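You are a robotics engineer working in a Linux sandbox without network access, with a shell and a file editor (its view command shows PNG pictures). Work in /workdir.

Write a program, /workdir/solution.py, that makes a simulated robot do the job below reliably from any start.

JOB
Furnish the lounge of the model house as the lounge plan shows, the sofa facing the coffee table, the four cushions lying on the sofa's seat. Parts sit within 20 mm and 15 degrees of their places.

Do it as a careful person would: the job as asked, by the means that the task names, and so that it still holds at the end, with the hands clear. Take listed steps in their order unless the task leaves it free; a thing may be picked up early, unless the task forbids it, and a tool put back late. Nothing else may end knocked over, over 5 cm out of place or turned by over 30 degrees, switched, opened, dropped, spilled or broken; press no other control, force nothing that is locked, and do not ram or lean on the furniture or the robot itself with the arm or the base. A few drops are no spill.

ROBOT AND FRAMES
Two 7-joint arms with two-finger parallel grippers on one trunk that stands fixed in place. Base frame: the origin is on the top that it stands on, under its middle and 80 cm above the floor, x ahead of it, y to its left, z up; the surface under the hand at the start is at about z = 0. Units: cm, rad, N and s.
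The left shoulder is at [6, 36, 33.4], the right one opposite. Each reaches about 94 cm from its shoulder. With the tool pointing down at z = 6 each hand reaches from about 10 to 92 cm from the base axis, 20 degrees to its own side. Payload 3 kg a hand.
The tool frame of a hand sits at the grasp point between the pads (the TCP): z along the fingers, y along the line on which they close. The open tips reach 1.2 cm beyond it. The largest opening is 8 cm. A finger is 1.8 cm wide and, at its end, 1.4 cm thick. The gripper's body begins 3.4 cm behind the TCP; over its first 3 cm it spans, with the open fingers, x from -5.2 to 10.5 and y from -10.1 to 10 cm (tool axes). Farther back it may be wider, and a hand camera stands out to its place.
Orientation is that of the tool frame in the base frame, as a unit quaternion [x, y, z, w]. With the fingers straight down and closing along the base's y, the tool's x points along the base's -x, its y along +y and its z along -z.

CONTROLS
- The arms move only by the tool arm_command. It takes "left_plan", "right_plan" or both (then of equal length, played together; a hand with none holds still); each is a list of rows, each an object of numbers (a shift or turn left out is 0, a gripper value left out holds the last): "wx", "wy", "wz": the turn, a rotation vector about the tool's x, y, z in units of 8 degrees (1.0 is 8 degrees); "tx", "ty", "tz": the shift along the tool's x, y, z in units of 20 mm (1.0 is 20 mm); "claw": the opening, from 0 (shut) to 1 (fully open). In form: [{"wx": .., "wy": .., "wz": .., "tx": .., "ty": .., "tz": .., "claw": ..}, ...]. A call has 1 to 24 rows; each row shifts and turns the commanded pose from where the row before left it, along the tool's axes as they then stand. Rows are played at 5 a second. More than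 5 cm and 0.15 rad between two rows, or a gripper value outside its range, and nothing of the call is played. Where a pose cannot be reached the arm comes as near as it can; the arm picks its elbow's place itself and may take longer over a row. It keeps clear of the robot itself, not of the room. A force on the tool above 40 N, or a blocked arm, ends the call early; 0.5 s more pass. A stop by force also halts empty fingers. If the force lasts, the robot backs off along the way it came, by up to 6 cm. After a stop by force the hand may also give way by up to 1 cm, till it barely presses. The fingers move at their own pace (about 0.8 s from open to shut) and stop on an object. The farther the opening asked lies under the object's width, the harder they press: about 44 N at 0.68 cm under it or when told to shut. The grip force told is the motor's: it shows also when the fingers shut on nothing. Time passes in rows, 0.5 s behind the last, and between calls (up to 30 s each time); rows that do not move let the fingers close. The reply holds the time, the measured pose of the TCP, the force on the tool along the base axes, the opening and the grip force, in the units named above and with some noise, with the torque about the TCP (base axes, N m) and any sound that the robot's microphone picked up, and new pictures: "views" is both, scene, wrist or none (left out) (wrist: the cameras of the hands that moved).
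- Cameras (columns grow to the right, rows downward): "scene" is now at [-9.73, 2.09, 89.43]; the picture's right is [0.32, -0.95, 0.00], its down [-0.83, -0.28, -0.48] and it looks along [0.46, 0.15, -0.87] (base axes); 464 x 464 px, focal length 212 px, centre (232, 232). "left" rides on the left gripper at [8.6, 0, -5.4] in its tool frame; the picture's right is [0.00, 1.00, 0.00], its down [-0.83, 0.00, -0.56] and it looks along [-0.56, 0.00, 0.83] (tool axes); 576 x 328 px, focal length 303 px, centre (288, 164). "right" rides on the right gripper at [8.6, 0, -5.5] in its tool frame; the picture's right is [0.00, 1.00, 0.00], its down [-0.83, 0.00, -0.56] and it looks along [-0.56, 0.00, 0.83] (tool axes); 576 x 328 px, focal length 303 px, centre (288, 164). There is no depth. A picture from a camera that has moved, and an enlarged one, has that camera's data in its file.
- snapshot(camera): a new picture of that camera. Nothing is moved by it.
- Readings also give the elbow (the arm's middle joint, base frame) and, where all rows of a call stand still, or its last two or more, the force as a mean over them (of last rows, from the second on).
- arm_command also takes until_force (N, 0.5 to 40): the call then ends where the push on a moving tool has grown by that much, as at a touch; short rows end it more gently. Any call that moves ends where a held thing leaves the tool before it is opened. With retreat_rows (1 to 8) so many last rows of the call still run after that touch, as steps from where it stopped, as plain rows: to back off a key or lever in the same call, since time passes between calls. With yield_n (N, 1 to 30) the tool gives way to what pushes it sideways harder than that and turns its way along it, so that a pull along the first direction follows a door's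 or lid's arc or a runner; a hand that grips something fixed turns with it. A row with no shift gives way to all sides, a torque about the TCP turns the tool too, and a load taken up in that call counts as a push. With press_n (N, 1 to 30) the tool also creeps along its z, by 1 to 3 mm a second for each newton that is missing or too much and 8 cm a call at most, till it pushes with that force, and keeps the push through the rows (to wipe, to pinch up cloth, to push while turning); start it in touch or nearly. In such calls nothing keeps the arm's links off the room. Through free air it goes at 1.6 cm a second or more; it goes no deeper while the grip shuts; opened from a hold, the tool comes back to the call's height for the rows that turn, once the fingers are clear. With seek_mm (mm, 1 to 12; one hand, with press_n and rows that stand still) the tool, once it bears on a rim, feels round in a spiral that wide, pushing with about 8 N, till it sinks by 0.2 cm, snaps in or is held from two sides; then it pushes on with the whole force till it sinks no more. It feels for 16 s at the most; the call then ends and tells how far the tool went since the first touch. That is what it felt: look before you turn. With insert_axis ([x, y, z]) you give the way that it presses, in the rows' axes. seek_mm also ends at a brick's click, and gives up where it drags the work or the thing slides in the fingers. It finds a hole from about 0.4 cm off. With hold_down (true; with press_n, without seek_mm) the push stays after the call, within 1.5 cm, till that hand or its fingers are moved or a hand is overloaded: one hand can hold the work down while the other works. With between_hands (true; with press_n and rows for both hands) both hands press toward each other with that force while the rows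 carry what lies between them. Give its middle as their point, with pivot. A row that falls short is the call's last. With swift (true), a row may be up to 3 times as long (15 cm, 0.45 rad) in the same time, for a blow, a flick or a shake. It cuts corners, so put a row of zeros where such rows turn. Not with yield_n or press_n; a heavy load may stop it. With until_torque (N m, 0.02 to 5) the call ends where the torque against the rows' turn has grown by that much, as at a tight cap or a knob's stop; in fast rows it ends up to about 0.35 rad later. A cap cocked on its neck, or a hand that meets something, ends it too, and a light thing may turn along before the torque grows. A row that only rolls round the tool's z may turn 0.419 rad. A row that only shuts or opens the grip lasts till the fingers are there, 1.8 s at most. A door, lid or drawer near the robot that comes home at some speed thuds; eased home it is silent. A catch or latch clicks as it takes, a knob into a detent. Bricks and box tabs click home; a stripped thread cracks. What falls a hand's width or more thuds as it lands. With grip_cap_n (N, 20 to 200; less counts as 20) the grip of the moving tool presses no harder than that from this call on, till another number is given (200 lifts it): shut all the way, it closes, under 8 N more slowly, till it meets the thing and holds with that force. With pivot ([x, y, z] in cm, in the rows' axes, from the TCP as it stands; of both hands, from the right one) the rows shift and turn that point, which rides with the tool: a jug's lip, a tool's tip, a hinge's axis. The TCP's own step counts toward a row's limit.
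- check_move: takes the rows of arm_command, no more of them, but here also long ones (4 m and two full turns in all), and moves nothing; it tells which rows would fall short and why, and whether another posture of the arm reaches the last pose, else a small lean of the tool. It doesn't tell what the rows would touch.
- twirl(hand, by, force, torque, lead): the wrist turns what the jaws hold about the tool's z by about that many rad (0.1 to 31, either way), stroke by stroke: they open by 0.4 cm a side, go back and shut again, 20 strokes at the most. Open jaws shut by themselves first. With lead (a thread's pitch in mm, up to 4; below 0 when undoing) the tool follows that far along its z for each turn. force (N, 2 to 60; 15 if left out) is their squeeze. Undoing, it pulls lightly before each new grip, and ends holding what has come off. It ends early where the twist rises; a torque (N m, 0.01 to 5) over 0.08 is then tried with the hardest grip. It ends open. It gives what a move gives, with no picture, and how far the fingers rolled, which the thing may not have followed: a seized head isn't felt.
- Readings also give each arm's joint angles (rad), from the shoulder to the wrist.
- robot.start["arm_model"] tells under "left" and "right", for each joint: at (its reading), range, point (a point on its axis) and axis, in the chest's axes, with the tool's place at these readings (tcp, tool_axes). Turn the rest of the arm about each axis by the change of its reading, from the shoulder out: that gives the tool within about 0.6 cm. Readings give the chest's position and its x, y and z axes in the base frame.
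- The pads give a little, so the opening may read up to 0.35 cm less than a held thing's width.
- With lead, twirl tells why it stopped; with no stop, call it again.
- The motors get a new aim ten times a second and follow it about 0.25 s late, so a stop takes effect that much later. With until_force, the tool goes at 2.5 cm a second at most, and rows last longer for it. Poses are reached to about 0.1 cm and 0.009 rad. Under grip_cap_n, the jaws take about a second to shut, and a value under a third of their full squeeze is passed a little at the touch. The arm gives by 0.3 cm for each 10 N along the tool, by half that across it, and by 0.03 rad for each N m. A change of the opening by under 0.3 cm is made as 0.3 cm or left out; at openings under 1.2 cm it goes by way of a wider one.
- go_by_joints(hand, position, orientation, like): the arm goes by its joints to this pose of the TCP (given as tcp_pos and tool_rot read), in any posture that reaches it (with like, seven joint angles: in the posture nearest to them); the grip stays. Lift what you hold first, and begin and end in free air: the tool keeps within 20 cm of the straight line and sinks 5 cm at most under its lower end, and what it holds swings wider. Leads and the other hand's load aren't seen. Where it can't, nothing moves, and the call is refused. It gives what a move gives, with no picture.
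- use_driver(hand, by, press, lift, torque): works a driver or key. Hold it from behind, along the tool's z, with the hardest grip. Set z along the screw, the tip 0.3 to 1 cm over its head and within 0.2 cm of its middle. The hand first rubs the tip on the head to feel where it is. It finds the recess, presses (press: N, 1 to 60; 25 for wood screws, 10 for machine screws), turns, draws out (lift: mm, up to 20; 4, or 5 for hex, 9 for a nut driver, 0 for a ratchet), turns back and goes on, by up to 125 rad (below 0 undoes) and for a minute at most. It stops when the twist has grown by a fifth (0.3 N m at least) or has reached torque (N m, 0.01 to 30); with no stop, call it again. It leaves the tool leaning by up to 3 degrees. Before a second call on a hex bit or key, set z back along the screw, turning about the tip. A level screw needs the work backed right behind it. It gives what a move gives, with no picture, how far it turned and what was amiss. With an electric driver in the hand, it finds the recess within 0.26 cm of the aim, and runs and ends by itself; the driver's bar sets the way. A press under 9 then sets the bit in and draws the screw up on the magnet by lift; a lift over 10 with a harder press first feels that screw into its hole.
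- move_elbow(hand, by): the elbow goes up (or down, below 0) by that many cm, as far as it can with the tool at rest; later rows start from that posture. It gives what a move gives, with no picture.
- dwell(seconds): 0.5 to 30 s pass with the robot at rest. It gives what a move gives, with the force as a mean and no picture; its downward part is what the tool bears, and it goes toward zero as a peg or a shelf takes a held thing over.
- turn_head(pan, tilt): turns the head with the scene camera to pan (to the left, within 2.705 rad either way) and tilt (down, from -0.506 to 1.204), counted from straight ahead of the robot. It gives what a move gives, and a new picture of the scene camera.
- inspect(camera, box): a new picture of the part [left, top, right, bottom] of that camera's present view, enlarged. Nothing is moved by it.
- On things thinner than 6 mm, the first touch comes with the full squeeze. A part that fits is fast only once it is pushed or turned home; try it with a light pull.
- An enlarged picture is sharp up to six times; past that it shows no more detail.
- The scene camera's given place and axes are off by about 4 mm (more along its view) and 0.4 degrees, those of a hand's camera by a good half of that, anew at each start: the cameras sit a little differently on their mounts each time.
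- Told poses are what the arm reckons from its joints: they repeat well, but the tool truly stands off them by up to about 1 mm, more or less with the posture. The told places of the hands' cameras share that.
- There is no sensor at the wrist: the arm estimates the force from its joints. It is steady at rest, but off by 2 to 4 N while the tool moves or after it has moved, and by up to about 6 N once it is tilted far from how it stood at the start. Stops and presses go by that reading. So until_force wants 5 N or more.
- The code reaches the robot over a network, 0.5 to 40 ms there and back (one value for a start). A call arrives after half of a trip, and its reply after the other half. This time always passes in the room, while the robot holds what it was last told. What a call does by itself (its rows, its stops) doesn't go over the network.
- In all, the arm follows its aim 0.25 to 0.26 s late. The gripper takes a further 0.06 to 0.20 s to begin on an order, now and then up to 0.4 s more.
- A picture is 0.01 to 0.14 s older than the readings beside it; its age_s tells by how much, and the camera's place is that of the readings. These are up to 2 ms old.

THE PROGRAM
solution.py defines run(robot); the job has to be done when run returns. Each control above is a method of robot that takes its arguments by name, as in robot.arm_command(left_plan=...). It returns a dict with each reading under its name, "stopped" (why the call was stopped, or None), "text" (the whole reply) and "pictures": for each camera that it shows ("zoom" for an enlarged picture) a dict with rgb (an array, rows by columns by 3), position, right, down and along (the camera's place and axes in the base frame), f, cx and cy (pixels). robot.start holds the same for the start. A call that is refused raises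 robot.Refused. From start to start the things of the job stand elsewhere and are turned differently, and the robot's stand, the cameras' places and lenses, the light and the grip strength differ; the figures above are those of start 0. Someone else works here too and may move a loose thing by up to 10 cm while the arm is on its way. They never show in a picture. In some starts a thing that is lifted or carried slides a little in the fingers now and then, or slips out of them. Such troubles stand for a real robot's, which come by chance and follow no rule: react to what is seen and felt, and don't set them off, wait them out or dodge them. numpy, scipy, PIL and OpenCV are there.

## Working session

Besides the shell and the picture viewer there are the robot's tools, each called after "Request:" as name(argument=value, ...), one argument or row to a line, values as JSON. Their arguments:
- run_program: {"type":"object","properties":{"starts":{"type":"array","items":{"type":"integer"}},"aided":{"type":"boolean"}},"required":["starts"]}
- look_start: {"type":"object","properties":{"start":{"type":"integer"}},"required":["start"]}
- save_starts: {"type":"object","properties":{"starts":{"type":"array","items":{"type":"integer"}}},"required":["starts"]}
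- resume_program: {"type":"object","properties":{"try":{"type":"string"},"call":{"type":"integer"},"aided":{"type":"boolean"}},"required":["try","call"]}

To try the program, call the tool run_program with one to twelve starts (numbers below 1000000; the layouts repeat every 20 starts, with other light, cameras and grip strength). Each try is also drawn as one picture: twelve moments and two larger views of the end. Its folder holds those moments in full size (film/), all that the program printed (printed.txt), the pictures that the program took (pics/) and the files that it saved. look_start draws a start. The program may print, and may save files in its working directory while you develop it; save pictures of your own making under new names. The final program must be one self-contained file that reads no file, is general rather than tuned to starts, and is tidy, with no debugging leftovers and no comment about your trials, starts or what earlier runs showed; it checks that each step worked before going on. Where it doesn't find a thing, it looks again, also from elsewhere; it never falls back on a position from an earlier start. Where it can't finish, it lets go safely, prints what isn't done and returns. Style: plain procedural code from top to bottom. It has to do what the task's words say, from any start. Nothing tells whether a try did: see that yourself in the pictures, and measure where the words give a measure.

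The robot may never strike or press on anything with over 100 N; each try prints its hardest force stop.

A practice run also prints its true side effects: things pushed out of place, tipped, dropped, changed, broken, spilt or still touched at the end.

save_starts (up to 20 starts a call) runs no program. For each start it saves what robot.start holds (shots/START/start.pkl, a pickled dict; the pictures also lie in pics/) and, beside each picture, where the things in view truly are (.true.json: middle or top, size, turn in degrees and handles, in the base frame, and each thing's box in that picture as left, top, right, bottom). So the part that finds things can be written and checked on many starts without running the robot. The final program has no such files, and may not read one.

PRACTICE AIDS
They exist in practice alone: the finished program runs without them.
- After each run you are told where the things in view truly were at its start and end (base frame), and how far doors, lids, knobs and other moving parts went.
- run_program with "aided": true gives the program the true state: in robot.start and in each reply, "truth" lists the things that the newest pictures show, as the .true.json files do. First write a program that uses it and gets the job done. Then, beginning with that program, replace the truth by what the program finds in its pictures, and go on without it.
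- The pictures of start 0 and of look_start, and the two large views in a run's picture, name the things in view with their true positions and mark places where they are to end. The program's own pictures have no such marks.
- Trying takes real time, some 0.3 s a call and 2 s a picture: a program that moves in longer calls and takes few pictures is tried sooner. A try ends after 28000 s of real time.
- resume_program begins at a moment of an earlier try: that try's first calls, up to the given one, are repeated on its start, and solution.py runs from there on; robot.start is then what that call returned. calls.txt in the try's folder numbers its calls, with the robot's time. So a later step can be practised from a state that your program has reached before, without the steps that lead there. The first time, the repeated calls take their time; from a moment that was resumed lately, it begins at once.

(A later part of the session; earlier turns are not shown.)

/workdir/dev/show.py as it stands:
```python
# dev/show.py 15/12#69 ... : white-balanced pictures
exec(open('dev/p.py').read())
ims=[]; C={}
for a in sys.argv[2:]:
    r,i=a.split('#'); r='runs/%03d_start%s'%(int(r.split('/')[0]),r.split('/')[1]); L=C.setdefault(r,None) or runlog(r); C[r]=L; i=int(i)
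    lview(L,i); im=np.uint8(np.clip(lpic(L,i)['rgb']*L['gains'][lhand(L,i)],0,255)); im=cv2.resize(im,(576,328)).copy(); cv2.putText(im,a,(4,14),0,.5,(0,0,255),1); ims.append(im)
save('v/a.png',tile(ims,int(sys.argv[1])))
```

View /workdir/runs/055_start186/film.png

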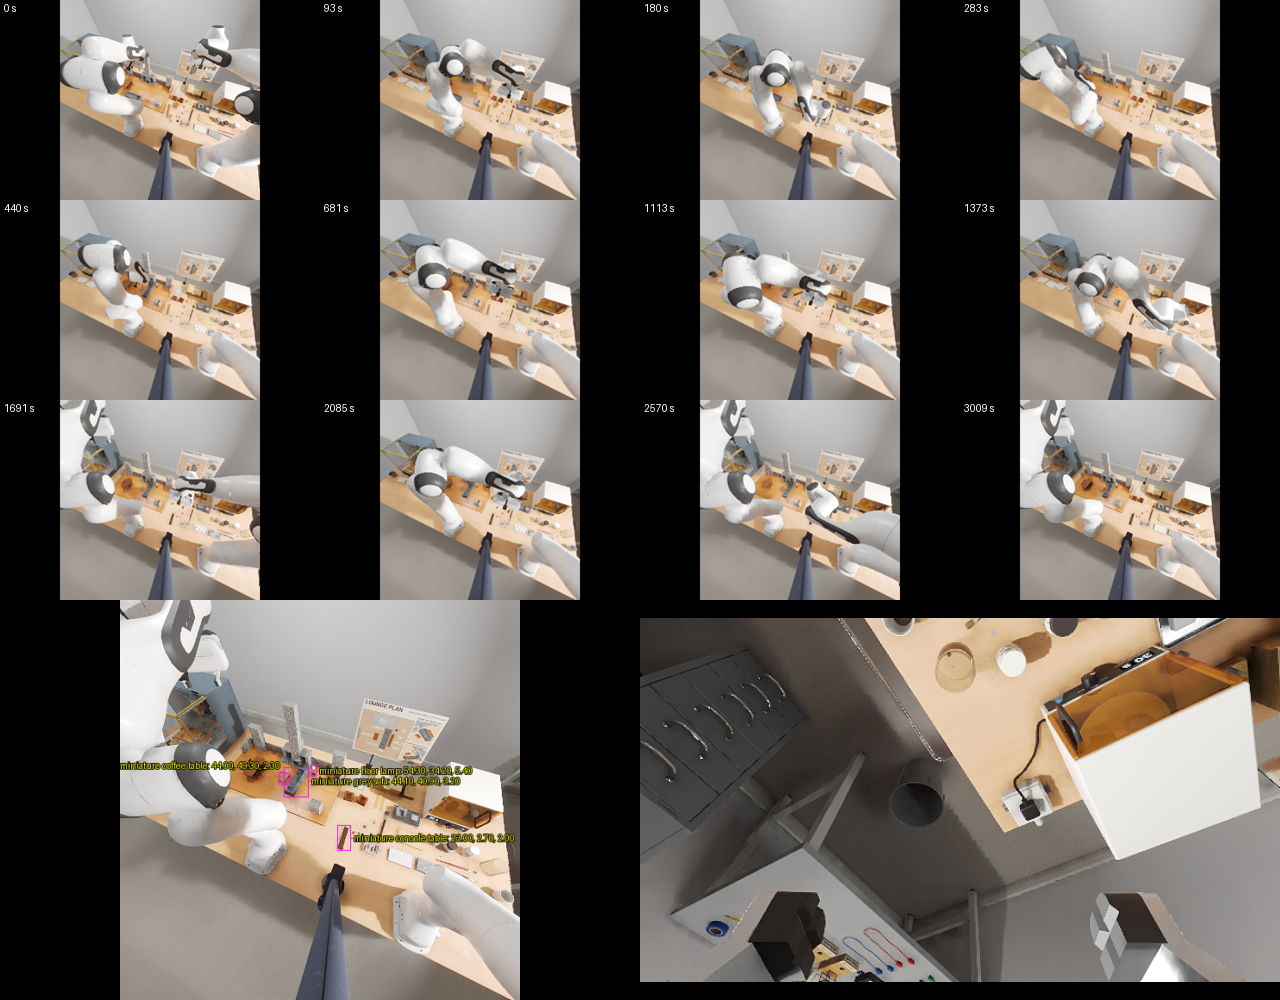

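```bash
cd /workdir && python3 dev/show.py 2 55/186#70 55/186#71 55/186#160 55/186#181 && sed -n '/^\[223\] MOVED/,/^\[470\]/p' runs/055_start186/log.txt | cut -c1-220 | head -70
```

```text
[223] MOVED console False t=1029 clock 1197
[233]  scan [23.0, 3.0, 0.0] 1.4 0 views [72, 73, 74, 75]
[233]    search console table 0.52; 0.41
[233]    search PERCHED console table 0.49; 0.41
[243]  scan [23.0, 3.0, 0.0] 1 0 views [76, 77, 78, 79]
[243]    search console table 0.55 err 9.43,-14.58,-0.72 yaw -2 lean 95/169; 0.54
[258]  scan [23.0, 3.0, 0.0] 1 90 views [80, 81, 82, 83]
[258]    search console table 0.61 err 0.06,-0.26,-0.15 yaw -0 lean 0/169; 0.47
[268]  scan [23.1, 2.4, 3.7] 1.4 120 views [84, 85, 86, 87]
[268]    search console table 0.57 err 0.02,-0.19,-0.15 yaw 0 lean 0/169; 0.44
[268]    search PERCHED console table 0.57 err 0.02,-0.16,-0.30 yaw 0 lean 0/169; 0.48
[279]  scan [57.0, -1.9, 0.0] 1 0 views [88, 89, 90, 91]
[279]    search console table 0.57 err 23.04,13.17,-0.43 yaw -4 lean 100/169; 0.45
[289]  scan [46.0, 2.1, 0.0] 1 0 views [92, 93, 94, 95]
[299]  scan [35.0, 2.1, 0.0] 1 0 views [96, 97, 98, 99]
[309]  scan [24.0, 2.0, 0.0] 1 0 views [100, 101, 102, 103]
[322]  scan [37.0, 41.1, 1.2] 1 0 views [104, 105, 106, 107]
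[322]    search console table 0.62 err 33.63,61.23,1.05 yaw 88 lean 0/169; 0.57
[332]  scan [56.6, 63.9, 4.9] 1.4 30 views [108, 109, 110, 111]
[332]    search console table 0.44; 0.41
[332]    search PERCHED console table 0.46; 0.42
[343]  scan [57.0, -1.9, 0.0] 1 -90 views [112, 113, 114, 115]
[353]  scan [46.0, 2.1, 0.0] 1 -90 views [116, 117, 118, 119]
[363]  scan [35.0, 2.1, 0.0] 1 -90 views [120, 121, 122, 123]
[373]  scan [24.0, 2.0, 0.0] 1 -90 views [124, 125, 126, 127]
[383]  scan [37.0, 41.1, 1.2] 1 -90 views [128, 129, 130, 131]
[383]    search console table 0.55 err 34.15,61.13,1.05 yaw 87 lean 0/169; 0.53
[393]  scan [57.2, 63.8, 4.9] 1.4 -60 views [132, 133, 134, 135]
[393]    search console table 0.33; 0.32
[393]    search PERCHED console table 0.35; 0.34
[403]  scan [34.0, 27.1, 1.2] 1 0 views [136, 137, 138, 139]
[403] HOUSE CHECK 0.93 [44.97, 51.08, 0.0] 0.13 was [45.02, 51.06, 0.0] 0.02
[413]  scan [45.0, 41.1, 3.0] 1.4 90 views [140, 141, 142, 143]
[413]    search floor lamp 0.72 err 0.03,0.08,-0.05 yaw 1 lean 1/0; 0.35
[413]    search grey sofa 0.84 err -0.14,-0.03,-0.05 yaw 1 lean 0/0; 0.65
[413]    search coffee table 0.85 err 0.00,0.07,-0.05 yaw 0 lean 0/0; 0.65
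[413]    search cushion 0.79 err 0.08,0.06,-0.00 yaw 0 lean 0/0 tint 0.19; 0.47; 0.47; 0.47; 0.44; 0.41
[413]    search cushion 0.76 err -0.02,0.08,-0.00 yaw -1 lean 0/0 tint 0.03; 0.48; 0.47; 0.47; 0.45; 0.44
[413]    search cushion 0.73 err -0.02,-0.02,-0.00 yaw -0 lean 0/0 tint 0.03; 0.53 err 0.22,0.90,0.65 yaw 11 lean 90/0 tint 0.04; 0.51; 0.46; 0.44; 0.43
[413]    search cushion 0.74 err 0.10,0.11,-0.00 yaw 1 lean 0/0 tint 0.20; 0.51; 0.50; 0.50; 0.45; 0.43
[423]  scan [23.0, 3.0, 0.0] 1.4 0 views [144, 145, 146, 147]
[423]    search console table 0.52; 0.51
[423]    search PERCHED console table 0.51; 0.41
[433]  scan [23.0, 3.0, 0.0] 1 0 views [148, 149, 150, 151]
[433]    search console table 0.55 err 9.45,-14.66,-0.99 yaw -1 lean 95/169; 0.52
[448]  scan [23.0, 3.0, 0.0] 1 90 views [152, 153, 154, 155]
[448]    search console table 0.62 err 0.09,-0.25,-0.15 yaw -0 lean 0/169; 0.48
[458]  scan [23.1, 2.5, 3.7] 1.4 120 views [156, 157, 158, 159]
[458]    search console table 0.58 err 0.03,-0.17,-0.15 yaw 0 lean 0/169; 0.46
[462]  plan console direct/via [4.6, 6.9] left pick [23.0, 2.5, 3.6] yaw 3 lean 0 drop [44.0, 34.6, 4.8] yaw 1 lean 0
[466]   glance console #160 0.47 err 0.08,0.11,-0.15 yaw -4 lean 0/169 REJECTED
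[466]   pick FAILED w 8.01
[466] MOVED console False t=1356 clock 1486
[480]  scan [23.0, 2.5, 3.7] 1.4 0 views [161, 162, 163, 164]
[480]    search console table 0.52 err 0.08,-0.09,-0.15 yaw -0 lean 0/169; 0.49
[480]    search PERCHED console table 0.52 err 0.07,-0.10,-0.11 yaw -0 lean 0/169; 0.49
[490]  scan [23.0, 2.5, 3.7] 1 0 views [165, 166, 167, 168]
[490]    search console table 0.53 err 0.06,0.23,-0.15 yaw 0 lean 0/169; 0.39
[500]  scan [23.1, 2.9, 3.7] 1.4 30 views [169, 170, 171, 172]
[500]    search console table 0.53 err 0.08,-0.07,-0.15 yaw -0 lean 0/169; 0.48
[500]    search PERCHED console table 0.55 err 0.17,1.13,-0.51 yaw 0 lean 126/169; 0.53
[513]  scan [23.0, 2.5, 3.7] 1 90 views [173, 174, 175, 176]
[513]    search console table 0.61 err 0.08,-0.23,-0.15 yaw -0 lean 0/169; 0.45
[523]  scan [23.1, 2.5, 3.7] 1.4 120 views [177, 178, 179, 180]
[523]    search console table 0.59 err 0.03,-0.17,-0.15 yaw 0 lean 0/169; 0.46
[527]  plan console direct/via [4.5, 6.9] left pick [27.8, 2.8, 3.6] yaw -177 lean 0 drop [48.8, 34.7, 4.8] yaw -179 lean 0
[531]   glance console #181 0.46 err -0.13,0.03,-0.15 yaw 1 lean 0/169 REJECTED
[536]   lower stop 0.01 F [-2.7, 2.2, 0.2]
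[542]   pick FAILED w 7.95
[542] MOVED console False t=1455 clock 1597
```

View /workdir/v/a.png

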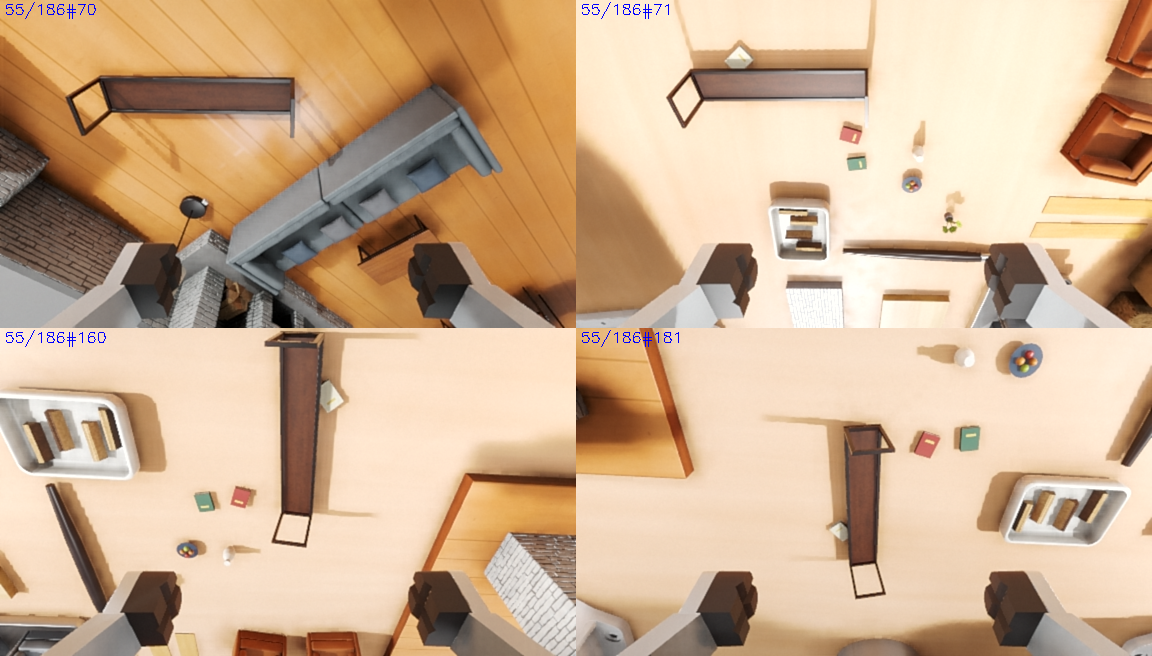

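```bash
cd /workdir && cat src/c_see.py src/d_map.py src/f_look.py
```

```text
# ---------------------------------------------------------------- matching models to pictures

def blur(image, sigma):
    return cv2.GaussianBlur(image, (0, 0), sigma)


def project(view, points):
    image = points @ view.matrix[:, :3].T + view.matrix[:, 3]
    return image[..., :2] / np.maximum(image[..., 2:], 0.5)


def white_balance(picture):
    """The gains that take a camera's colour cast out: the bluest surfaces in a wide view of the workshop are grey."""
    pixels = blur(picture["rgb"].astype(np.float32), 2).reshape(-1, 3)
    pixels = pixels[(pixels.max(1) < 230) & (pixels.min(1) > 40)]
    shares = pixels / pixels.mean(1, keepdims=True)
    cool = shares[:, 2] - shares[:, 0]
    return np.clip(1 / np.median(shares[cool > np.percentile(cool, 80)], 0), 0.8, 1.25)


def make_view(picture, camera, hidden):
    """A picture with its projection and its colour classes; hidden lists bodies to mask."""
    axes = np.array([picture["right"], picture["down"], picture["along"]], float)
    eye = np.array(picture["position"], float) + camera.shift @ axes
    lens = np.array([[picture["f"], 0, picture["cx"] - 0.5], [0, picture["f"], picture["cy"] - 0.5], [0, 0, 1]])
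    view = SimpleNamespace(eye=eye, axes=axes, f=picture["f"], matrix=lens @ np.column_stack([axes, -axes @ eye]),
                           log=np.log(blur(np.float32(picture["rgb"] * camera.gains), 0.7) + 20), layers={})
    view.free = np.ones(view.log.shape[:2], np.float32)
    for body in hidden:
        cv2.fillConvexPoly(view.free, cv2.convexHull(np.int32(project(view, body))), 0)
    red, green, blue = cv2.split(blur(view.log, 0.6))
    view.tint, greenness = blue - red, green - (red + blue) / 2
    light = np.exp(np.maximum(red, blue)) - 20
    relative = light / np.percentile(light, 75)
    view.colours = {
        "grey": ramp(view.tint, -0.2, -0.08) * ramp(abs(greenness), 0.11, 0.06) * ramp(light, 245, 225),
        "wood": ramp(view.tint, -0.3, -0.6) * ramp(greenness, -0.1, -0.03) * ramp(red - green, 0.12, 0.22),
        "leaf": ramp(green - red + 0.35 * (green - blue), 0.05, 0.17) * ramp(view.tint, -0.1, -0.25),
        "dark": ramp(relative, 0.55, 0.3),
        "pale": ramp(relative, 0.55, 0.75) * ramp(view.tint, -0.33, -0.2),
        "white": ramp(blue - blur(blue, 5), 0, 0.3) * ramp(view.tint - blur(view.tint, 12), -0.05, 0.15)}
    return view


def layer(view, colour, sigma):
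    """One colour class, or for None the edges' direction as a doubled angle, blurred by about sigma pixels."""
    sigma = 0.7 * 2 ** round(np.log2(max(1, sigma / 0.7)))
    if (colour, sigma) not in view.layers:
        if colour:
            found = blur(view.colours[colour], sigma) * view.free
        else:
            channels = cv2.transform(view.log, np.array([[0.58, 0.58, 0.58], [-1.5, 0, 1.5], [-2, 4, -2]]))
            dx, dy = [cv2.Sobel(channels, -1, order, 1 - order, scale=1 / 8) for order in (1, 0)]
            xx, yy, xy = [np.einsum("ijk,ijk->ij", a, b) for a, b in ((dx, dx), (dy, dy), (dx, dy))]
            gain = view.free / (0.7 * blur(xx + yy, sigma) + 0.5 * blur(xx + yy, 3 * sigma) + 4e-4 / sigma)
            found = cv2.merge([blur(xx - yy, sigma) * gain, blur(2 * xy, sigma) * gain])
        view.layers[colour, sigma] = found
    return view.layers[colour, sigma]


def match(model, poses, views, tolerance):
    """How well the views show all of a model's features at each pose, up to about 1; tolerance is the blur in cm."""
    if len(poses) > 6000:
        return np.concatenate([match(model, some, views, tolerance) for some in np.array_split(poses, 4)])
    score = np.zeros(len(poses))
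    matrices = [(view.matrix @ poses).astype(np.float32).reshape(-1, 4) for view in views]
    for colour, weight, samples in model:
        total, seen, shade = 0.0, 0.0, colour and colour.removeprefix("not ")
        points = np.float32(np.vstack([samples[:, :3].T, np.ones(len(samples))]))
        for view, matrix in zip(views, matrices):
            u, v, depth = (matrix @ points).reshape(len(poses), 3, -1).transpose(1, 0, 2)
            depth = np.maximum(depth, 0.5)
            u, v = u / depth, v / depth
            found = cv2.remap(layer(view, shade, tolerance * view.f / np.median(depth[:, 0])), u, v, cv2.INTER_LINEAR)
            if not colour:
                tangents = matrix[:, :3] @ np.float32(samples[:, 3:].T)
                du, dv, dw = tangents.reshape(len(poses), 3, -1).transpose(1, 0, 2)
                du, dv = du - u * dw, dv - v * dw
                found = ((dv * dv - du * du) * found[..., 0] - 2 * du * dv * found[..., 1]) / (du * du + dv * dv + 1e-6)
            total, seen = total + found.sum(1), seen + cv2.remap(view.free, u, v, cv2.INTER_NEAREST).sum(1)
        unseen = np.maximum(0, 0.4 * len(views) * len(samples) - seen)
        support = ((total if shade == colour else seen - total) + 0.3 * unseen) / (seen + unseen)
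        score += weight * np.log(0.15 + np.maximum(support, 0.1 * support))
    return np.exp(score / sum(weight for _, weight, _ in model)) - 0.15


def refine(model, poses, views, tolerance, spread, pivot=(0, 0, 0)):
    """The best (pose, score) of a narrowing random search round the poses; spread is (xy, yaw, z, pitch, roll)."""
    spread, pivot = np.array(spread)[[0, 0, 2, 1, 3, 4]], np.array(pivot, float)
    for stage in range(10):
        scale = 0.7 ** stage
        best = poses[np.argsort(-match(model, poses, views, tolerance * scale))[:max(3, 24 >> stage)]]
        noise = state.random.normal(size=(400, 6)) * spread * scale * (state.random.random((400, 6)) < 0.7)
        noise[:len(best)] = 0
        poses = best[np.arange(400) % len(best)] @ pose(pivot, 0, *noise[:, 4:].T)
        poses = pose(poses[:, :3, 3] + noise[:, :3], noise[:, 3]) @ pose(-poses[:, :3, 3]) @ poses @ pose(-pivot)
    best = poses[np.argmax(match(model, poses, views, 0.03))]
    return best, match(model, best[None], views, 0.05)[0]


def rest_of(kind, lying_at):
    return min(kind.rests, key=lambda way: abs(lean_of(way.pose) - lean_of(lying_at)))


def search(kind, views, spots, count, height_doubt):
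    """The best fits (pose, score) of a kind of part that stands or lies at any of the spots, best first."""
    fits = []
    for way in kind.rests:
        colour, _, samples = way.model[0]
        pivot = samples[:, :3].mean(0)
        key = place(way.pose, [pivot])[0]
        keyed = spots[match([(colour, 1, key[None] * (0, 0, 1))], pose(spots), views, 0.3) > 0.25 * (colour != "wood")]
        if not len(keyed):
            continue
        rough, poses = [(shade, weight, points[::2]) for shade, weight, points in way.model], []
        size = max(abs(place(way.pose, corners(box))[:, :2] - key[:2]).max() for box in kind.solids)
        for turn in np.arange(0, 360 if fallen(way.pose) else 360 / kind.symmetry, min(24, np.degrees(0.35 / size))):
            seeds = np.tile(pose(yaw=turn) @ pose(-key * (1, 1, 0)) @ way.pose, (len(keyed), 1, 1))
            seeds[:, :3, 3] += keyed
            poses.append(seeds[np.argsort(-match(rough, seeds, views[:3], 0.18))[:200]])
        poses = np.vstack(poses)
        poses = poses[np.argsort(-match(way.model, poses, views, 0.15))]
        spread = (0.15, 15 / size, *np.add(way.doubt, (height_doubt, 0, 0)))
        for _ in range(count + 3):
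            if len(poses):
                alike = distance(poses, poses[0]) < 1.5
                fits.append(refine(way.model, poses[alike][:60], views, 0.15, spread, pivot))
                poses = poses[~alike]
    return sorted(fits, key=lambda fit: -fit[1])


def detail_of(view):
    """The fine changes of brightness and colour in a view."""
    channels = cv2.transform(view.log, np.array([[0.58, 0.58, 0.58], [-1.5, 0, 1.5], [-0.9, 1.8, -0.9]]))
    return channels - blur(channels, 2.0)


def stereo(views):
    """Points on the edges and patterns of the first view, from a sweep of level planes through all the views."""
    details = [detail_of(view) for view in views]
    size = details[0].shape[1::-1]

    def dot(a, b):
        return cv2.blur(cv2.transform(cv2.multiply(a, b), np.ones((1, 3))), (5, 5))

    def plane(view, z):
        return view.matrix @ [[1, 0, 0], [0, 1, 0], [0, 0, z], [0, 0, 1]]

    energy = dot(details[0], details[0])
    rows, columns = np.nonzero((energy > 6e-4) & ((details[0] ** 2).sum(2) > 0.5 * energy)
                               & (cv2.erode(views[0].free, np.ones((11, 11))) > 0))
    step = 90 / views[0].f
    levels = np.arange(-0.6, 11, step)
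    score = np.zeros((len(levels), len(rows)), np.float32)
    for view, detail in zip(views[1:], details[1:]):
        detail = detail * cv2.erode(view.free, np.ones((7, 7)))[..., None]
        for index, z in enumerate(levels):
            other = cv2.warpPerspective(detail, plane(views[0], z) @ np.linalg.inv(plane(view, z)), size)
            score[index] += (2 * dot(details[0], other) / (energy + dot(other, other) + 2e-4))[rows, columns]
    score /= len(views) - 1
    best = np.clip(score.argmax(0), 1, len(levels) - 2)
    below, peak, above = [score[best + offset, np.arange(len(rows))] for offset in (-1, 0, 1)]
    rival = np.where(abs(np.arange(len(levels))[:, None] - best) > 6, score, -1).max(0)
    sure = (peak > 0.7) & (peak > rival + 0.15)
    z = levels[best] + step * np.clip((above - below) / np.maximum(4 * peak - 2 * (above + below), 1e-3), -1, 1)
    rays = np.column_stack([columns, rows, np.ones(len(rows))]) @ np.linalg.inv(views[0].matrix[:, :3]).T
    points = (views[0].eye + rays * ((z - views[0].eye[2]) / rays[:, 2])[:, None])[sure]
    return points[cKDTree(points).query(points, 8)[0][:, -1] < 110 / views[0].f]


# ---------------------------------------------------------------- the height map

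CELL, MAP_ORIGIN, MAP_SHAPE = 0.2, np.array([-10, -90]), (550, 1050)


def cells(points):
    index = np.int32((points[..., :2] - MAP_ORIGIN) / CELL)
    return np.clip(index[..., 0], 0, MAP_SHAPE[0] - 1), np.clip(index[..., 1], 0, MAP_SHAPE[1] - 1)


def stamp(heights, body, solids):
    for box in solids:
        points = place(body, corners(box))
        outline = cv2.convexHull(np.int32(((points[:, :2] - MAP_ORIGIN) / CELL - 0.5) * 16)[:, ::-1].copy())
        np.maximum(heights, cv2.fillConvexPoly(np.zeros_like(heights), outline, points[:, 2].max(), 8, 4), out=heights)


def height_map(without=None, clutter=True):
    """How high things stand: the house, the parts but one, and what else was seen on the bench."""
    heights = state.fixed.copy()
    for part in state.parts.values():
        if part.pose is not None and part is not without:
            stamp(heights, part.pose, part.kind.solids)
    if clutter:
        np.maximum.at(heights, cells(state.clutter), state.clutter[:, 2])
    return heights


def widened(heights, margin):
    reach = np.arange(-int(margin / CELL + 0.01), int(margin / CELL + 0.01) + 1) * CELL
    return cv2.dilate(heights, np.uint8(np.hypot(reach[:, None], reach) <= margin + 0.03))


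def shortfall(heights, poses, points):
    """How far a body would have to rise from each pose to be clear of the map."""
    points = place(poses, points)
    return (heights[cells(points)] - points[..., 2]).max(-1)


def inside(points, body, solids, margin):
    local = place(np.linalg.inv(body), points)
    return np.any([((local > np.array(box[::2]) - margin) & (local < np.array(box[1::2]) + margin)).all(1)
                   for box in solids], 0)


def in_view(view, points, border=20):
    u, v = np.int32(project(view, points)).T
    rows, columns = view.free.shape
    framed = (u > border) & (u < columns - border) & (v > border) & (v < rows - border)
    return framed & (view.free[np.clip(v, 0, rows - 1), np.clip(u, 0, columns - 1)] > 0)


def map_clutter(views):
    """Replaces what the views cover of the bench by what they show."""
    points = stereo(views)
    points = points[(points[:, 2] > 0.25) & ~inside(points, state.house, [(-20, 20, -36, 36, 0, 45)], 0.5)]
    covered = np.all([in_view(view, state.clutter) for view in views], 0)
    state.clutter = np.vstack([state.clutter[~covered], points])
    for part in state.parts.values():
        if part.pose is not None:
            note(part, part.pose)


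def note(part, found):
    """Records where a part is, and takes it out of the clutter."""
    part.pose, part.last_seen = found, place(found, [part.kind.key])[0]
    state.clutter = state.clutter[~inside(state.clutter, found, part.kind.solids, 0.9 if fallen(found) else 0.45)]


# ---------------------------------------------------------------- looking

def look(hand, target=None, zoom=1):
    """A view from a hand's camera, enlarged round a target point."""
    camera = state.cameras[hand]
    if zoom == 1:
        picture = state.robot.snapshot(camera=hand)["pictures"][hand]
    else:
        x, y, z = place(np.linalg.inv(tool(hand) @ camera.mount), [target])[0]
        half = camera.size / 2 / zoom
        middle = np.clip(camera.centre + camera.f * np.array([x, y]) / z, half, camera.size - half)
        box = [int(value) for value in (*(middle - half), *(middle + half))]
        picture = state.robot.inspect(camera=hand, box=box)["pictures"]["zoom"]
    fingers = [place(tool(hand), corners(np.add(box, (-0.1, 0.1) * 3))) for box in finger_solids(opening(hand))]
    return make_view(picture, camera, fingers)


def calibrate(hand):
    """Finds how the camera sits on its mount from where it shows the open fingers, and at first its colour cast."""
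    picture = state.robot.snapshot(camera=hand)["pictures"][hand]
    told = pose(picture["position"])
    told[:3, :3] = np.transpose([picture["right"], picture["down"], picture["along"]])
    camera = state.cameras[hand] = SimpleNamespace(
        mount=np.linalg.inv(tool(hand)) @ told, f=picture["f"], centre=np.array([picture["cx"], picture["cy"]]),
        size=np.array(picture["rgb"].shape[1::-1]), shift=np.zeros(3),
        gains=state.cameras[hand].gains if hand in state.cameras else white_balance(picture))
    shifts = pose(grid(*[np.arange(-1.2, 1.21, 0.15)] * 3))
    views = [make_view(picture, camera, [])]
    found, score = refine(finger_model(), shifts @ tool(hand), views, 0.1, (0.1, 0, 0.1, 0, 0))
    camera.sure = score > 0.6
    if camera.sure:
        camera.shift = (tool(hand) - found)[:3, 3] @ told[:3, :3]


def viewpoints(target, yaw, slant):
    """Ways to look down on a target, best first: a hand and four tool poses, one in the middle and three round it."""
    heights, body = widened(height_map(), 2), fill(HAND + finger_solids(8), 3)
    ring = pose(np.vstack([np.zeros(3), circle(6, 0, 3)[:, :3]]))
    options = []
    for hand in SIDE:
        mount = state.cameras[hand].mount
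        for turn, pitch in grid(range(-180, 180, 30), (34, 24, 14, 4)):
            facing = pose(yaw=yaw + turn, pitch=pitch) @ DOWN
            along = (facing @ mount)[:3, 2]
            poses = ring @ pose(target + along * 33 / along[2] - (facing @ mount)[:3, 3]) @ facing
            sight = np.linspace(target, (poses @ mount)[:, :3, 3], 30)[2:]
            cost = strain(hand, poses).max() + 100 * (shortfall(heights, poses, body).max() > -3)
            cost += (state.fixed[cells(sight)] + 1 > sight[..., 2]).any(0).sum()
            cost += abs(turn) / 40 + abs(pitch + slant - 29) / 10 + distance(tool(hand), poses[0]) / 50
            options.append((cost, hand, poses))
    return [option[1:] for option in sorted(options, key=lambda option: option[0]) if option[0] < 100]


def scan(target, zoom=1, yaw=0, slant=0):
    """Views of a target from four places, which also bring the clutter up to date."""
    for hand, poses in viewpoints(np.array(target, float), yaw, slant)[:12]:
        make_way(hand)
        if glide(hand, poses[0]) and reachable(hand, poses):
            set_jaws(hand, 8)
            if not state.cameras[hand].sure:
                calibrate(hand)
            views = [look(hand, target, zoom)]
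            views += [look(hand, target, zoom) for each in poses[1:] if follow(hand, [each])]
            if len(views) == len(poses):
                map_clutter(views)
                return views
    return []


def find_house():
    """Looks down from high over the bench for the house's floor and front pillar."""
    model = house_model()
    for hand, x, y in (("left", 34, 25), ("left", 40, 50), ("right", 40, -5)):
        follow(hand, [pose((x, y, 47), pitch=24) @ DOWN])
        calibrate(hand)
        views = [look(hand)]
        spots = grid(np.arange(28, 66, 0.8), np.arange(y - 25, y + 55, 0.8), [0], np.arange(-15, 16, 1.5))
        poses = pose(spots[:, :3], spots[:, 3])
        poses = poses[np.argsort(-match(model[:3], poses, views, 0.5))[:6000]]
        found, score = refine(model, poses, views, 0.5, (0.5, 1, 0, 0, 0))
        if score > 0.6:
            return found
        follow(hand, [parking(hand)])
    return None


def fix_house(found):
    state.house, state.fixed = found, np.zeros(MAP_SHAPE, np.float32)
    stamp(state.fixed, found, HOUSE_SOLIDS)
    state.wrist_limits = [widened(state.fixed, margin) + 5 for margin in (3.5, 5.5, 7, 8.5)]


def resting_spots(part, views, middle, radius, perched):
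    """Points in view near a middle where a part may rest.

    They lie on the bench or the floor, for a smaller part on the other parts too, or perched on whatever is there."""
    spots = grid(*[np.arange(-radius, radius, 0.3)] * 2, [0]) + (*middle[:2], 0)
    heights = height_map(without=part, clutter=False)
    if perched:
        heights = widened(np.maximum(heights, height_map(without=part) - part.kind.key[2]), 1.2)
    spots[:, 2] = (heights if perched or part.kind.radius < 5 else state.fixed)[cells(spots)]
    return spots[(sum(in_view(view, spots, 8) for view in views) >= 3) & (spots[:, 2] < 6.5)]


def sightings(part, views, middle, radius, perched=False):
    """Good fits for a part, best first, leaving out the cushions that are known to be others.

    A wide search takes weaker fits, which a close look then has to confirm. A fit as fallen over counts for less."""
    kind, wide = part.kind, radius > 5
    spots = resting_spots(part, views, middle, radius, perched) if views else []
    taken = [other.pose for other in state.parts.values()
             if other.kind is kind and other is not part and other.pose is not None]
    found = []
    for fit, score in search(kind, views, spots, 5 if kind is CUSHION else 1, 0.3 * perched) if len(spots) else []:
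        if fallen(fit):
            score -= 1 if wide and kind is CUSHION else 0.12 if kind is CUSHION else 0.05
        if score > kind.least - 0.06 * wide + 0.08 * perched and all(distance(fit, other) > 1.4 for other in taken):
            key = place(fit, [kind.key])[0]
            found.append((fit, score - 0.1 * sum(np.linalg.norm(key - spot) < 2 for spot in part.mistaken)))
    return sorted(found, key=lambda each: -each[1])


def blueness(fit, views):
    points = place(fit, fill([(-0.5, 0.5, -0.5, 0.5, 0.6, 0.6)], 0.25))
    return np.median(np.concatenate([view.tint[tuple(np.int32(project(view, points[in_view(view, points, 1)])).T[::-1])]
                                     for view in views]))


def survey(yaw):
    """Looks over the bench beside the house and over the lounge for all the parts whose place isn't known."""
    missing = [part for part in state.parts.values() if part.pose is None]
    askers = {id(part.kind): part for part in missing}
    found, overviews = {key: [] for key in askers}, []
    for target in place(state.house, [(12, -53, 0), (1, -49, 0), (-10, -49, 0), (-21, -49, 0), (-8, -10, FLOOR)]):
        views = scan(target, yaw=yaw)
        for key, part in askers.items():
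            found[key] += [(score, fit, part.kind is CUSHION and blueness(fit, views))
                           for fit, score in sightings(part, views, target, 28)]
        overviews += views[:1]
        for view in views:
            view.layers.clear()
    if len(missing) == len(PLAN) and overviews:
        fix_house(refine(house_model(), state.house[None], overviews, 0.3, (0.2, 0.3, 0, 0, 0))[0])
    for key, fits in found.items():
        wanted, chosen = [part for part in missing if id(part.kind) == key], []
        for score, fit, tint in sorted(fits, key=lambda each: -each[0]):
            if len(chosen) < len(wanted) and all(distance(fit, other) > 1.4 for other, _ in chosen):
                chosen.append((fit, tint))
        for fit, tint in sorted(chosen, key=lambda each: -abs(each[1] - BLUE_TINT)):
            wanted.sort(key=lambda part: ("blue" in part.name) != (tint > BLUE_TINT))
            note(wanted.pop(0), fit)


def look_near(part, middle, radius, yaw):
    """Looks for a part near a point, enlarged if that is a small area; True if it is there."""
    part.pose = None
    zoom = 1 if radius > 5 else float(np.clip(9 / part.kind.radius, 1, 2))
    views = scan(middle, zoom, yaw, 20 * (part.kind is LAMP))
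    fits = sightings(part, views, middle, radius) or sightings(part, views, middle, min(radius, 8), perched=True)
    if fits:
        note(part, fits[0][0])
    return bool(fits)


def locate(part):
    """Brings a part's pose up to date from close by; looks wider and from other sides if it isn't where it was."""
    origin = part.last_seen
    if origin is not None and look_near(part, origin, 4.5, 0):
        return True
    for nearby, yaw in ((True, 0), (True, 90), (False, 0), (False, -90)):
        if not nearby:
            survey(yaw)
        elif origin is not None:
            look_near(part, origin, 16, yaw)
        if part.pose is not None:
            if look_near(part, part.last_seen, 4.5, yaw + 30):
                return True
            part.mistaken.append(part.last_seen)
    part.last_seen = origin
    return False


def glance(hand, part, expected):
    """One close picture of a part that should be at a pose; its pose as seen, or None.

    One picture doesn't tell how a small round part is turned, so that is left as expected."""
    kind = part.kind
    views = [look(hand, place(expected, [kind.key])[0], 1 if kind.radius > 2 or kind is LAMP else 2)]
    seeds = pose(grid(*[np.arange(-0.6, 0.61, 0.15)] * 2, [0])) @ expected
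    spin = 6 / kind.radius if kind.radius > 1.2 else 0
    found, score = refine(rest_of(kind, expected).model, seeds, views, 0.12, (0.1, spin, 0, 0, 0), kind.key)
    return found if score > kind.least - 0.03 else None
```

```bash
cd /workdir && cat dev/ed.py dev/q4.py && diff -r dev/src_v18 src; cat src/e_move.py
```

```text
def sub(f,a,b):
    f='/workdir/'+f; s=open(f).read(); assert s.count(a)==1,(f,a,s.count(a)); open(f,'w').write(s.replace(a,b))
def between(f,a,b,new):
    f='/workdir/'+f; s=open(f).read(); i=s.index(a); j=s.index(b,i) if b else len(s); open(f,'w').write(s[:i]+new+s[j:])
A,B,C,D,M,F,G=['src/'+n+'.py' for n in 'a_base b_models c_see d_map e_move f_look g_work'.split()]
exec(open('dev/replan.py').read())
def chain(r,i,name,radius=4.5):
    L=at('runs/'+r,i); p=state.parts[name]; e=[e for e in L['events'] if e[0]=='scan' and e[1] and e[1][0]<=i][-1]
    V=[lview(L,k) for k in e[1]]; p.pose=None
    F=sightings(p,V,e[2],radius); note(p,F[0][0]); print('==',r,i,'score %.2f'%F[0][1],'lean %.0f'%lean_of(p.pose))
    for _ in range(5):
        t0=time.time(); o=tell(p)
        if o is None: break
        note(p,o[2]@np.linalg.inv(o[1])@p.pose); print('      -> lean %.0f, %.0f s'%(lean_of(p.pose),time.time()-t0))
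        if in_place(p): break
for a in sys.argv[1:]:
    r,i,n,*rad=a.split(','); chain(r,int(i),n,*map(float,rad))
diff -r dev/src_v18/g_work.py src/g_work.py
34c34
<     legs = pose(np.column_stack([end, side, np.where(slant <= 90, 1.85, 0.3)]), roll=-slant)
---
>     legs = pose(np.column_stack([end, side, np.where(slant <= 90, 1.45, 0.3)]), roll=-slant)
108c108,110
<     """Upright poses at a few free, level spots that both arms reach, well away from a point if one is given."""
---
>     """Upright poses at a few free, level spots that both arms reach, well away from a point if one is given.
> 
>     A fallen table needs so much room that flat things on the bench are put up with."""
111c113
<     heights = height_map(part)
---
>     heights, bare = height_map(part), 0.55 if fallen(part.pose) and part.kind.radius > 2 else 0.1
113c115
<                                        for free in (abs(heights - FLOOR) < 0.1, heights < 0.1, heights < 6.5)]
---
>                                        for free in (abs(heights - FLOOR) < 0.1, heights < bare, heights < 6.5)]


# ---------------------------------------------------------------- moving the arms

def tool(hand):
    result = pose(state.readings[hand + "_tcp_pos"])
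    result[:3, :3] = Rotation.from_quat(state.readings[hand + "_tool_rot"]).as_matrix()
    return result


def opening(hand):
    return state.readings[hand + "_gripper_width"]


def twist(hand, poses):
    """The tool's yaw counted from the middle of the last joint's range, and the yaw at that middle."""
    offset = poses[..., :3, 3] - SHOULDER * (1, SIDE[hand], 1)
    middle = np.degrees(np.arctan2(offset[..., 1], offset[..., 0])) - 45 * SIDE[hand]
    return wrap(yaw_of(poses) - middle), middle


def room_to_robot(poses):
    """How far a hand stays from the head's mast, the arms' feet and the shoulder of a parked arm."""
    x, y, z = np.moveaxis(place(poses, HAND_POINTS), -1, 0)
    foot = np.hypot(x - 6.5, abs(y) - 35.4) - np.interp(z, (12, 18), (9.6, 6.2))
    shoulder = np.sqrt((x - 9) ** 2 + (abs(y) - 28) ** 2 + (z - SHOULDER[2]) ** 2) - 5.9
    return np.minimum(np.minimum(foot, shoulder), x).min(-1)


def strain(hand, poses):
    """A cost that grows toward the limits of an arm's reach and room, and is 100 or more beyond them.

    The wrist's casing stands out on the arm's inner side, and comes forward as the arm swings its elbow in.
    A wrist with no bend left in it may spin round into its stops."""
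    axis, shoulder = poses[..., :3, 2], SHOULDER * (1, SIDE[hand], 1)
    flange = poses[..., :3, 3] - 20.7 * axis
    back = shoulder - flange - ((shoulder - flange) * axis).sum(-1, keepdims=True) * axis
    back /= np.linalg.norm(back, axis=-1, keepdims=True)
    inner = SIDE[hand] * np.cross(back, axis)
    wrist = np.array([flange + along * back + across * inner for along, across in ((8.8, 0), (8.8, 10), (-3.2, 12.9))])
    cramped = sum(weight * (limit[cells(wrist)] > wrist[..., 2]).any(0)
                  for weight, limit in zip((100, 4, 2, 1), state.wrist_limits))
    reach = np.linalg.norm(wrist[0] - shoulder, axis=-1)
    forearm = np.arccos(np.clip((reach ** 2 + FOREARM ** 2 - UPPER_ARM ** 2) / (2 * reach * FOREARM), -1, 1))
    bend = np.degrees(np.arccos(((wrist[0] - shoulder) * axis).sum(-1) / reach) - forearm) - 12
    turned, room = abs(twist(hand, poses)[0]), room_to_robot(poses)
    beyond = (reach < 24) | (reach > 69.5) | (turned > 148) | (lean_of(poses) < 125) | (room < -1)
    return (2 * ramp(reach, 31, 24) + 2 * ramp(reach, 63, 69.5) + 3 * ramp(bend, 2, -10) + ramp(turned, 110, 148)
            + 4 * ramp(room, 2, -1) + cramped + 100 * beyond)


def rows_along(start, poses, step, turn):
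    """The rows that lead through the poses, none longer than step or turn, each with the pose that it ends at."""
    rows = []
    for target in poses:
        count = int(np.ceil(max(distance(start, target) / step, angle_between(start, target) / turn, 1e-6)))
        spin = Rotation.from_matrix(start[:3, :3].T @ target[:3, :3]).as_rotvec() / count
        shift = start[:3, :3].T @ (target - start)[:3, 3] / count
        for index in range(count):
            values = [*Rotation.from_rotvec(-spin * index).apply(shift) / 2, *np.degrees(spin) / 8]
            end = pose(shift * (index + 1))
            end[:3, :3] = Rotation.from_rotvec(spin * (index + 1)).as_matrix()
            rows.append((dict(zip(("tx", "ty", "tz", "wx", "wy", "wz"), map(float, values))), start @ end))
        start = target
    return rows


def follow(hand, poses, step=4.0, **options):
    """Moves the tool through the poses; True if it arrived without a stop."""
    rows = rows_along(tool(hand), poses, step, 1.9 * step + 0.4)
    for first in range(0, len(rows), 24):
        plan, ends = zip(*rows[first:first + 24])
        state.readings = state.robot.arm_command(**{hand + "_plan": list(plan)}, **options)
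        if state.readings["stopped"] or distance(tool(hand), ends[-1]) > 1 or angle_between(tool(hand), ends[-1]) > 4:
            return False
    return True


def rise(hand, height, step=4.0):
    return follow(hand, [raised(tool(hand), height)], step)


def move_over(hand, target, step=4.0):
    """Takes the tool to straight above a pose, at the height that it has."""
    return follow(hand, [raised(target, tool(hand)[2, 3] - target[2, 3])], step)


def set_jaws(hand, width, force=20):
    if abs(width - opening(hand)) > 0.1:
        state.readings = state.robot.arm_command(**{hand + "_plan": [{"claw": min(1.0, width / 8)}]}, grip_cap_n=force)


def thinned(path, count):
    return list(path[np.linspace(0, len(path) - 1, min(count, len(path))).round().astype(int)])


def reachable(hand, poses):
    """Asks the robot whether the tool can go through the poses from where it is."""
    plan = [row for row, _ in rows_along(tool(hand), poses, 150, 120)]
    return "short" not in state.robot.check_move(**{hand + "_plan": plan[:24]})["text"]


def route(hand, start, end, part=None, hold=None):
    """Poses from above start to above end that clear everything, round or over it, as low as may be."""
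    body = fill(HAND + finger_solids(8 if part is None else part.kind.width), 2.6)
    if part is not None:
        body = np.vstack([body, place(np.linalg.inv(hold), fill(part.kind.solids, 2.0))])
    heights = widened(height_map(without=part), 1.8 if part is None else 1.2)
    yaws = [sum(twist(hand, each)) for each in (start, end)]
    first, last = [Rotation.from_matrix((pose(yaw=-yaw) @ each)[:3, :3]) for yaw, each in zip(yaws, (start, end))]
    count = int(np.clip(max(distance(start, end) / 1.6, abs(yaws[1] - yaws[0]) / 5), 4, 60))
    share = np.linspace(0, 1, count)[:, None]
    bends = grid(*[np.array([0, -0.35, 0.35, -0.8, 0.8]) * max(distance(start, end), 15)] * 2, [0])
    best_cost, best = np.inf, None
    for turned in (share, np.clip(1.6 * share, 0, 1), np.clip(1.6 * share - 0.6, 0, 1)):
        path = pose(yaw=yaws[0] + turned[:, 0] * (yaws[1] - yaws[0]))
        path[:, :3, :3] @= (first * Rotation.from_rotvec(turned * (first.inv() * last).as_rotvec())).as_matrix()
        for bend in bends:
            path[:, :3, 3] = (1 - share) * start[:3, 3] + share * end[:3, 3] + 2 * share * (1 - share) * bend
            cost = 0.1 * distance(path[1:], path[:-1]).sum()
            if cost < best_cost:
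                z = maximum_filter1d(path[:, 2, 3] + np.maximum(shortfall(heights, path, body) + 1.5, 0), 3)
                lift = np.minimum(np.maximum.accumulate(z), np.maximum.accumulate(z[::-1])[::-1]) - path[:, 2, 3]
                strains = strain(hand, raised(path, lift))
                cost += lift.mean() + 0.3 * lift.max() + strains.max() + 2 * strains.mean()
                if cost < best_cost:
                    best_cost, best = cost, raised(path, lift)
    return np.array([*best[:-1:2], best[-1], raised(end, max(0, shortfall(heights, end, body) + 1.5))])


def glide(hand, target):
    """Takes an empty hand to a pose, or to the free air above it, if the robot says that it can."""
    path = route(hand, tool(hand), target)
    return reachable(hand, thinned(path, 16)) and follow(hand, path)


def make_way(hand):
    """Parks the other hand, and this one too if its elbow has swung far to one side."""
    for each in SIDE:
        shoulder = SHOULDER * (1, SIDE[each], 1)
        sideways = np.cross((0, 0, 1), tool(each)[:3, 3] - shoulder)
        swung = abs((state.readings[each + "_elbow"] - shoulder) @ sideways) > 12 * np.linalg.norm(sideways)
        if swung or (each != hand and distance(tool(each), parking(each)) > 3):
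            park(each)


def parking(hand, height=60):
    """A pose out of the way, by default so high that the wrist can swing round without meeting the chimney."""
    return pose((32, 62 * SIDE[hand], height), 30 * SIDE[hand]) @ DOWN


def park(hand):
    """Takes a hand out of the way and, once it is high above everything, sets its elbow upright.

    An arm that is folded up against the robot first steps aside to where it has more room, or goes up in the middle."""
    target, steps = parking(hand), pose(circle(8, 0, 12)[:, :3]) @ tool(hand)
    costs = strain(hand, steps) + np.maximum(shortfall(widened(state.fixed, 3), steps, HAND_POINTS), 0)
    for detour in (*steps[np.argsort(costs)[:4]], pose((38, 0, 50), yaw_of(tool(hand))) @ DOWN):
        if glide(hand, target):
            break
        glide(hand, detour)
    if tool(hand)[2, 3] > 48:
        try:
            state.readings = state.robot.go_by_joints(
                hand=hand, position=target[:3, 3].tolist(), like=PARKED_JOINTS,
                orientation=Rotation.from_matrix(target[:3, :3]).as_quat().tolist())
        except state.robot.Refused:
            print(f"The {hand} arm can't be set upright from here, and stays as it is.")


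def lower(hand, target):
    """Feels down to a pose, slowly at the last; returns how far above it the tool stopped."""
    if tool(hand)[2, 3] < target[2, 3] + 1.3 or follow(hand, [raised(target, 1.0)], 0.24, until_force=7):
        follow(hand, [target], 0.09, until_force=6)
    return tool(hand)[2, 3] - target[2, 3]
```

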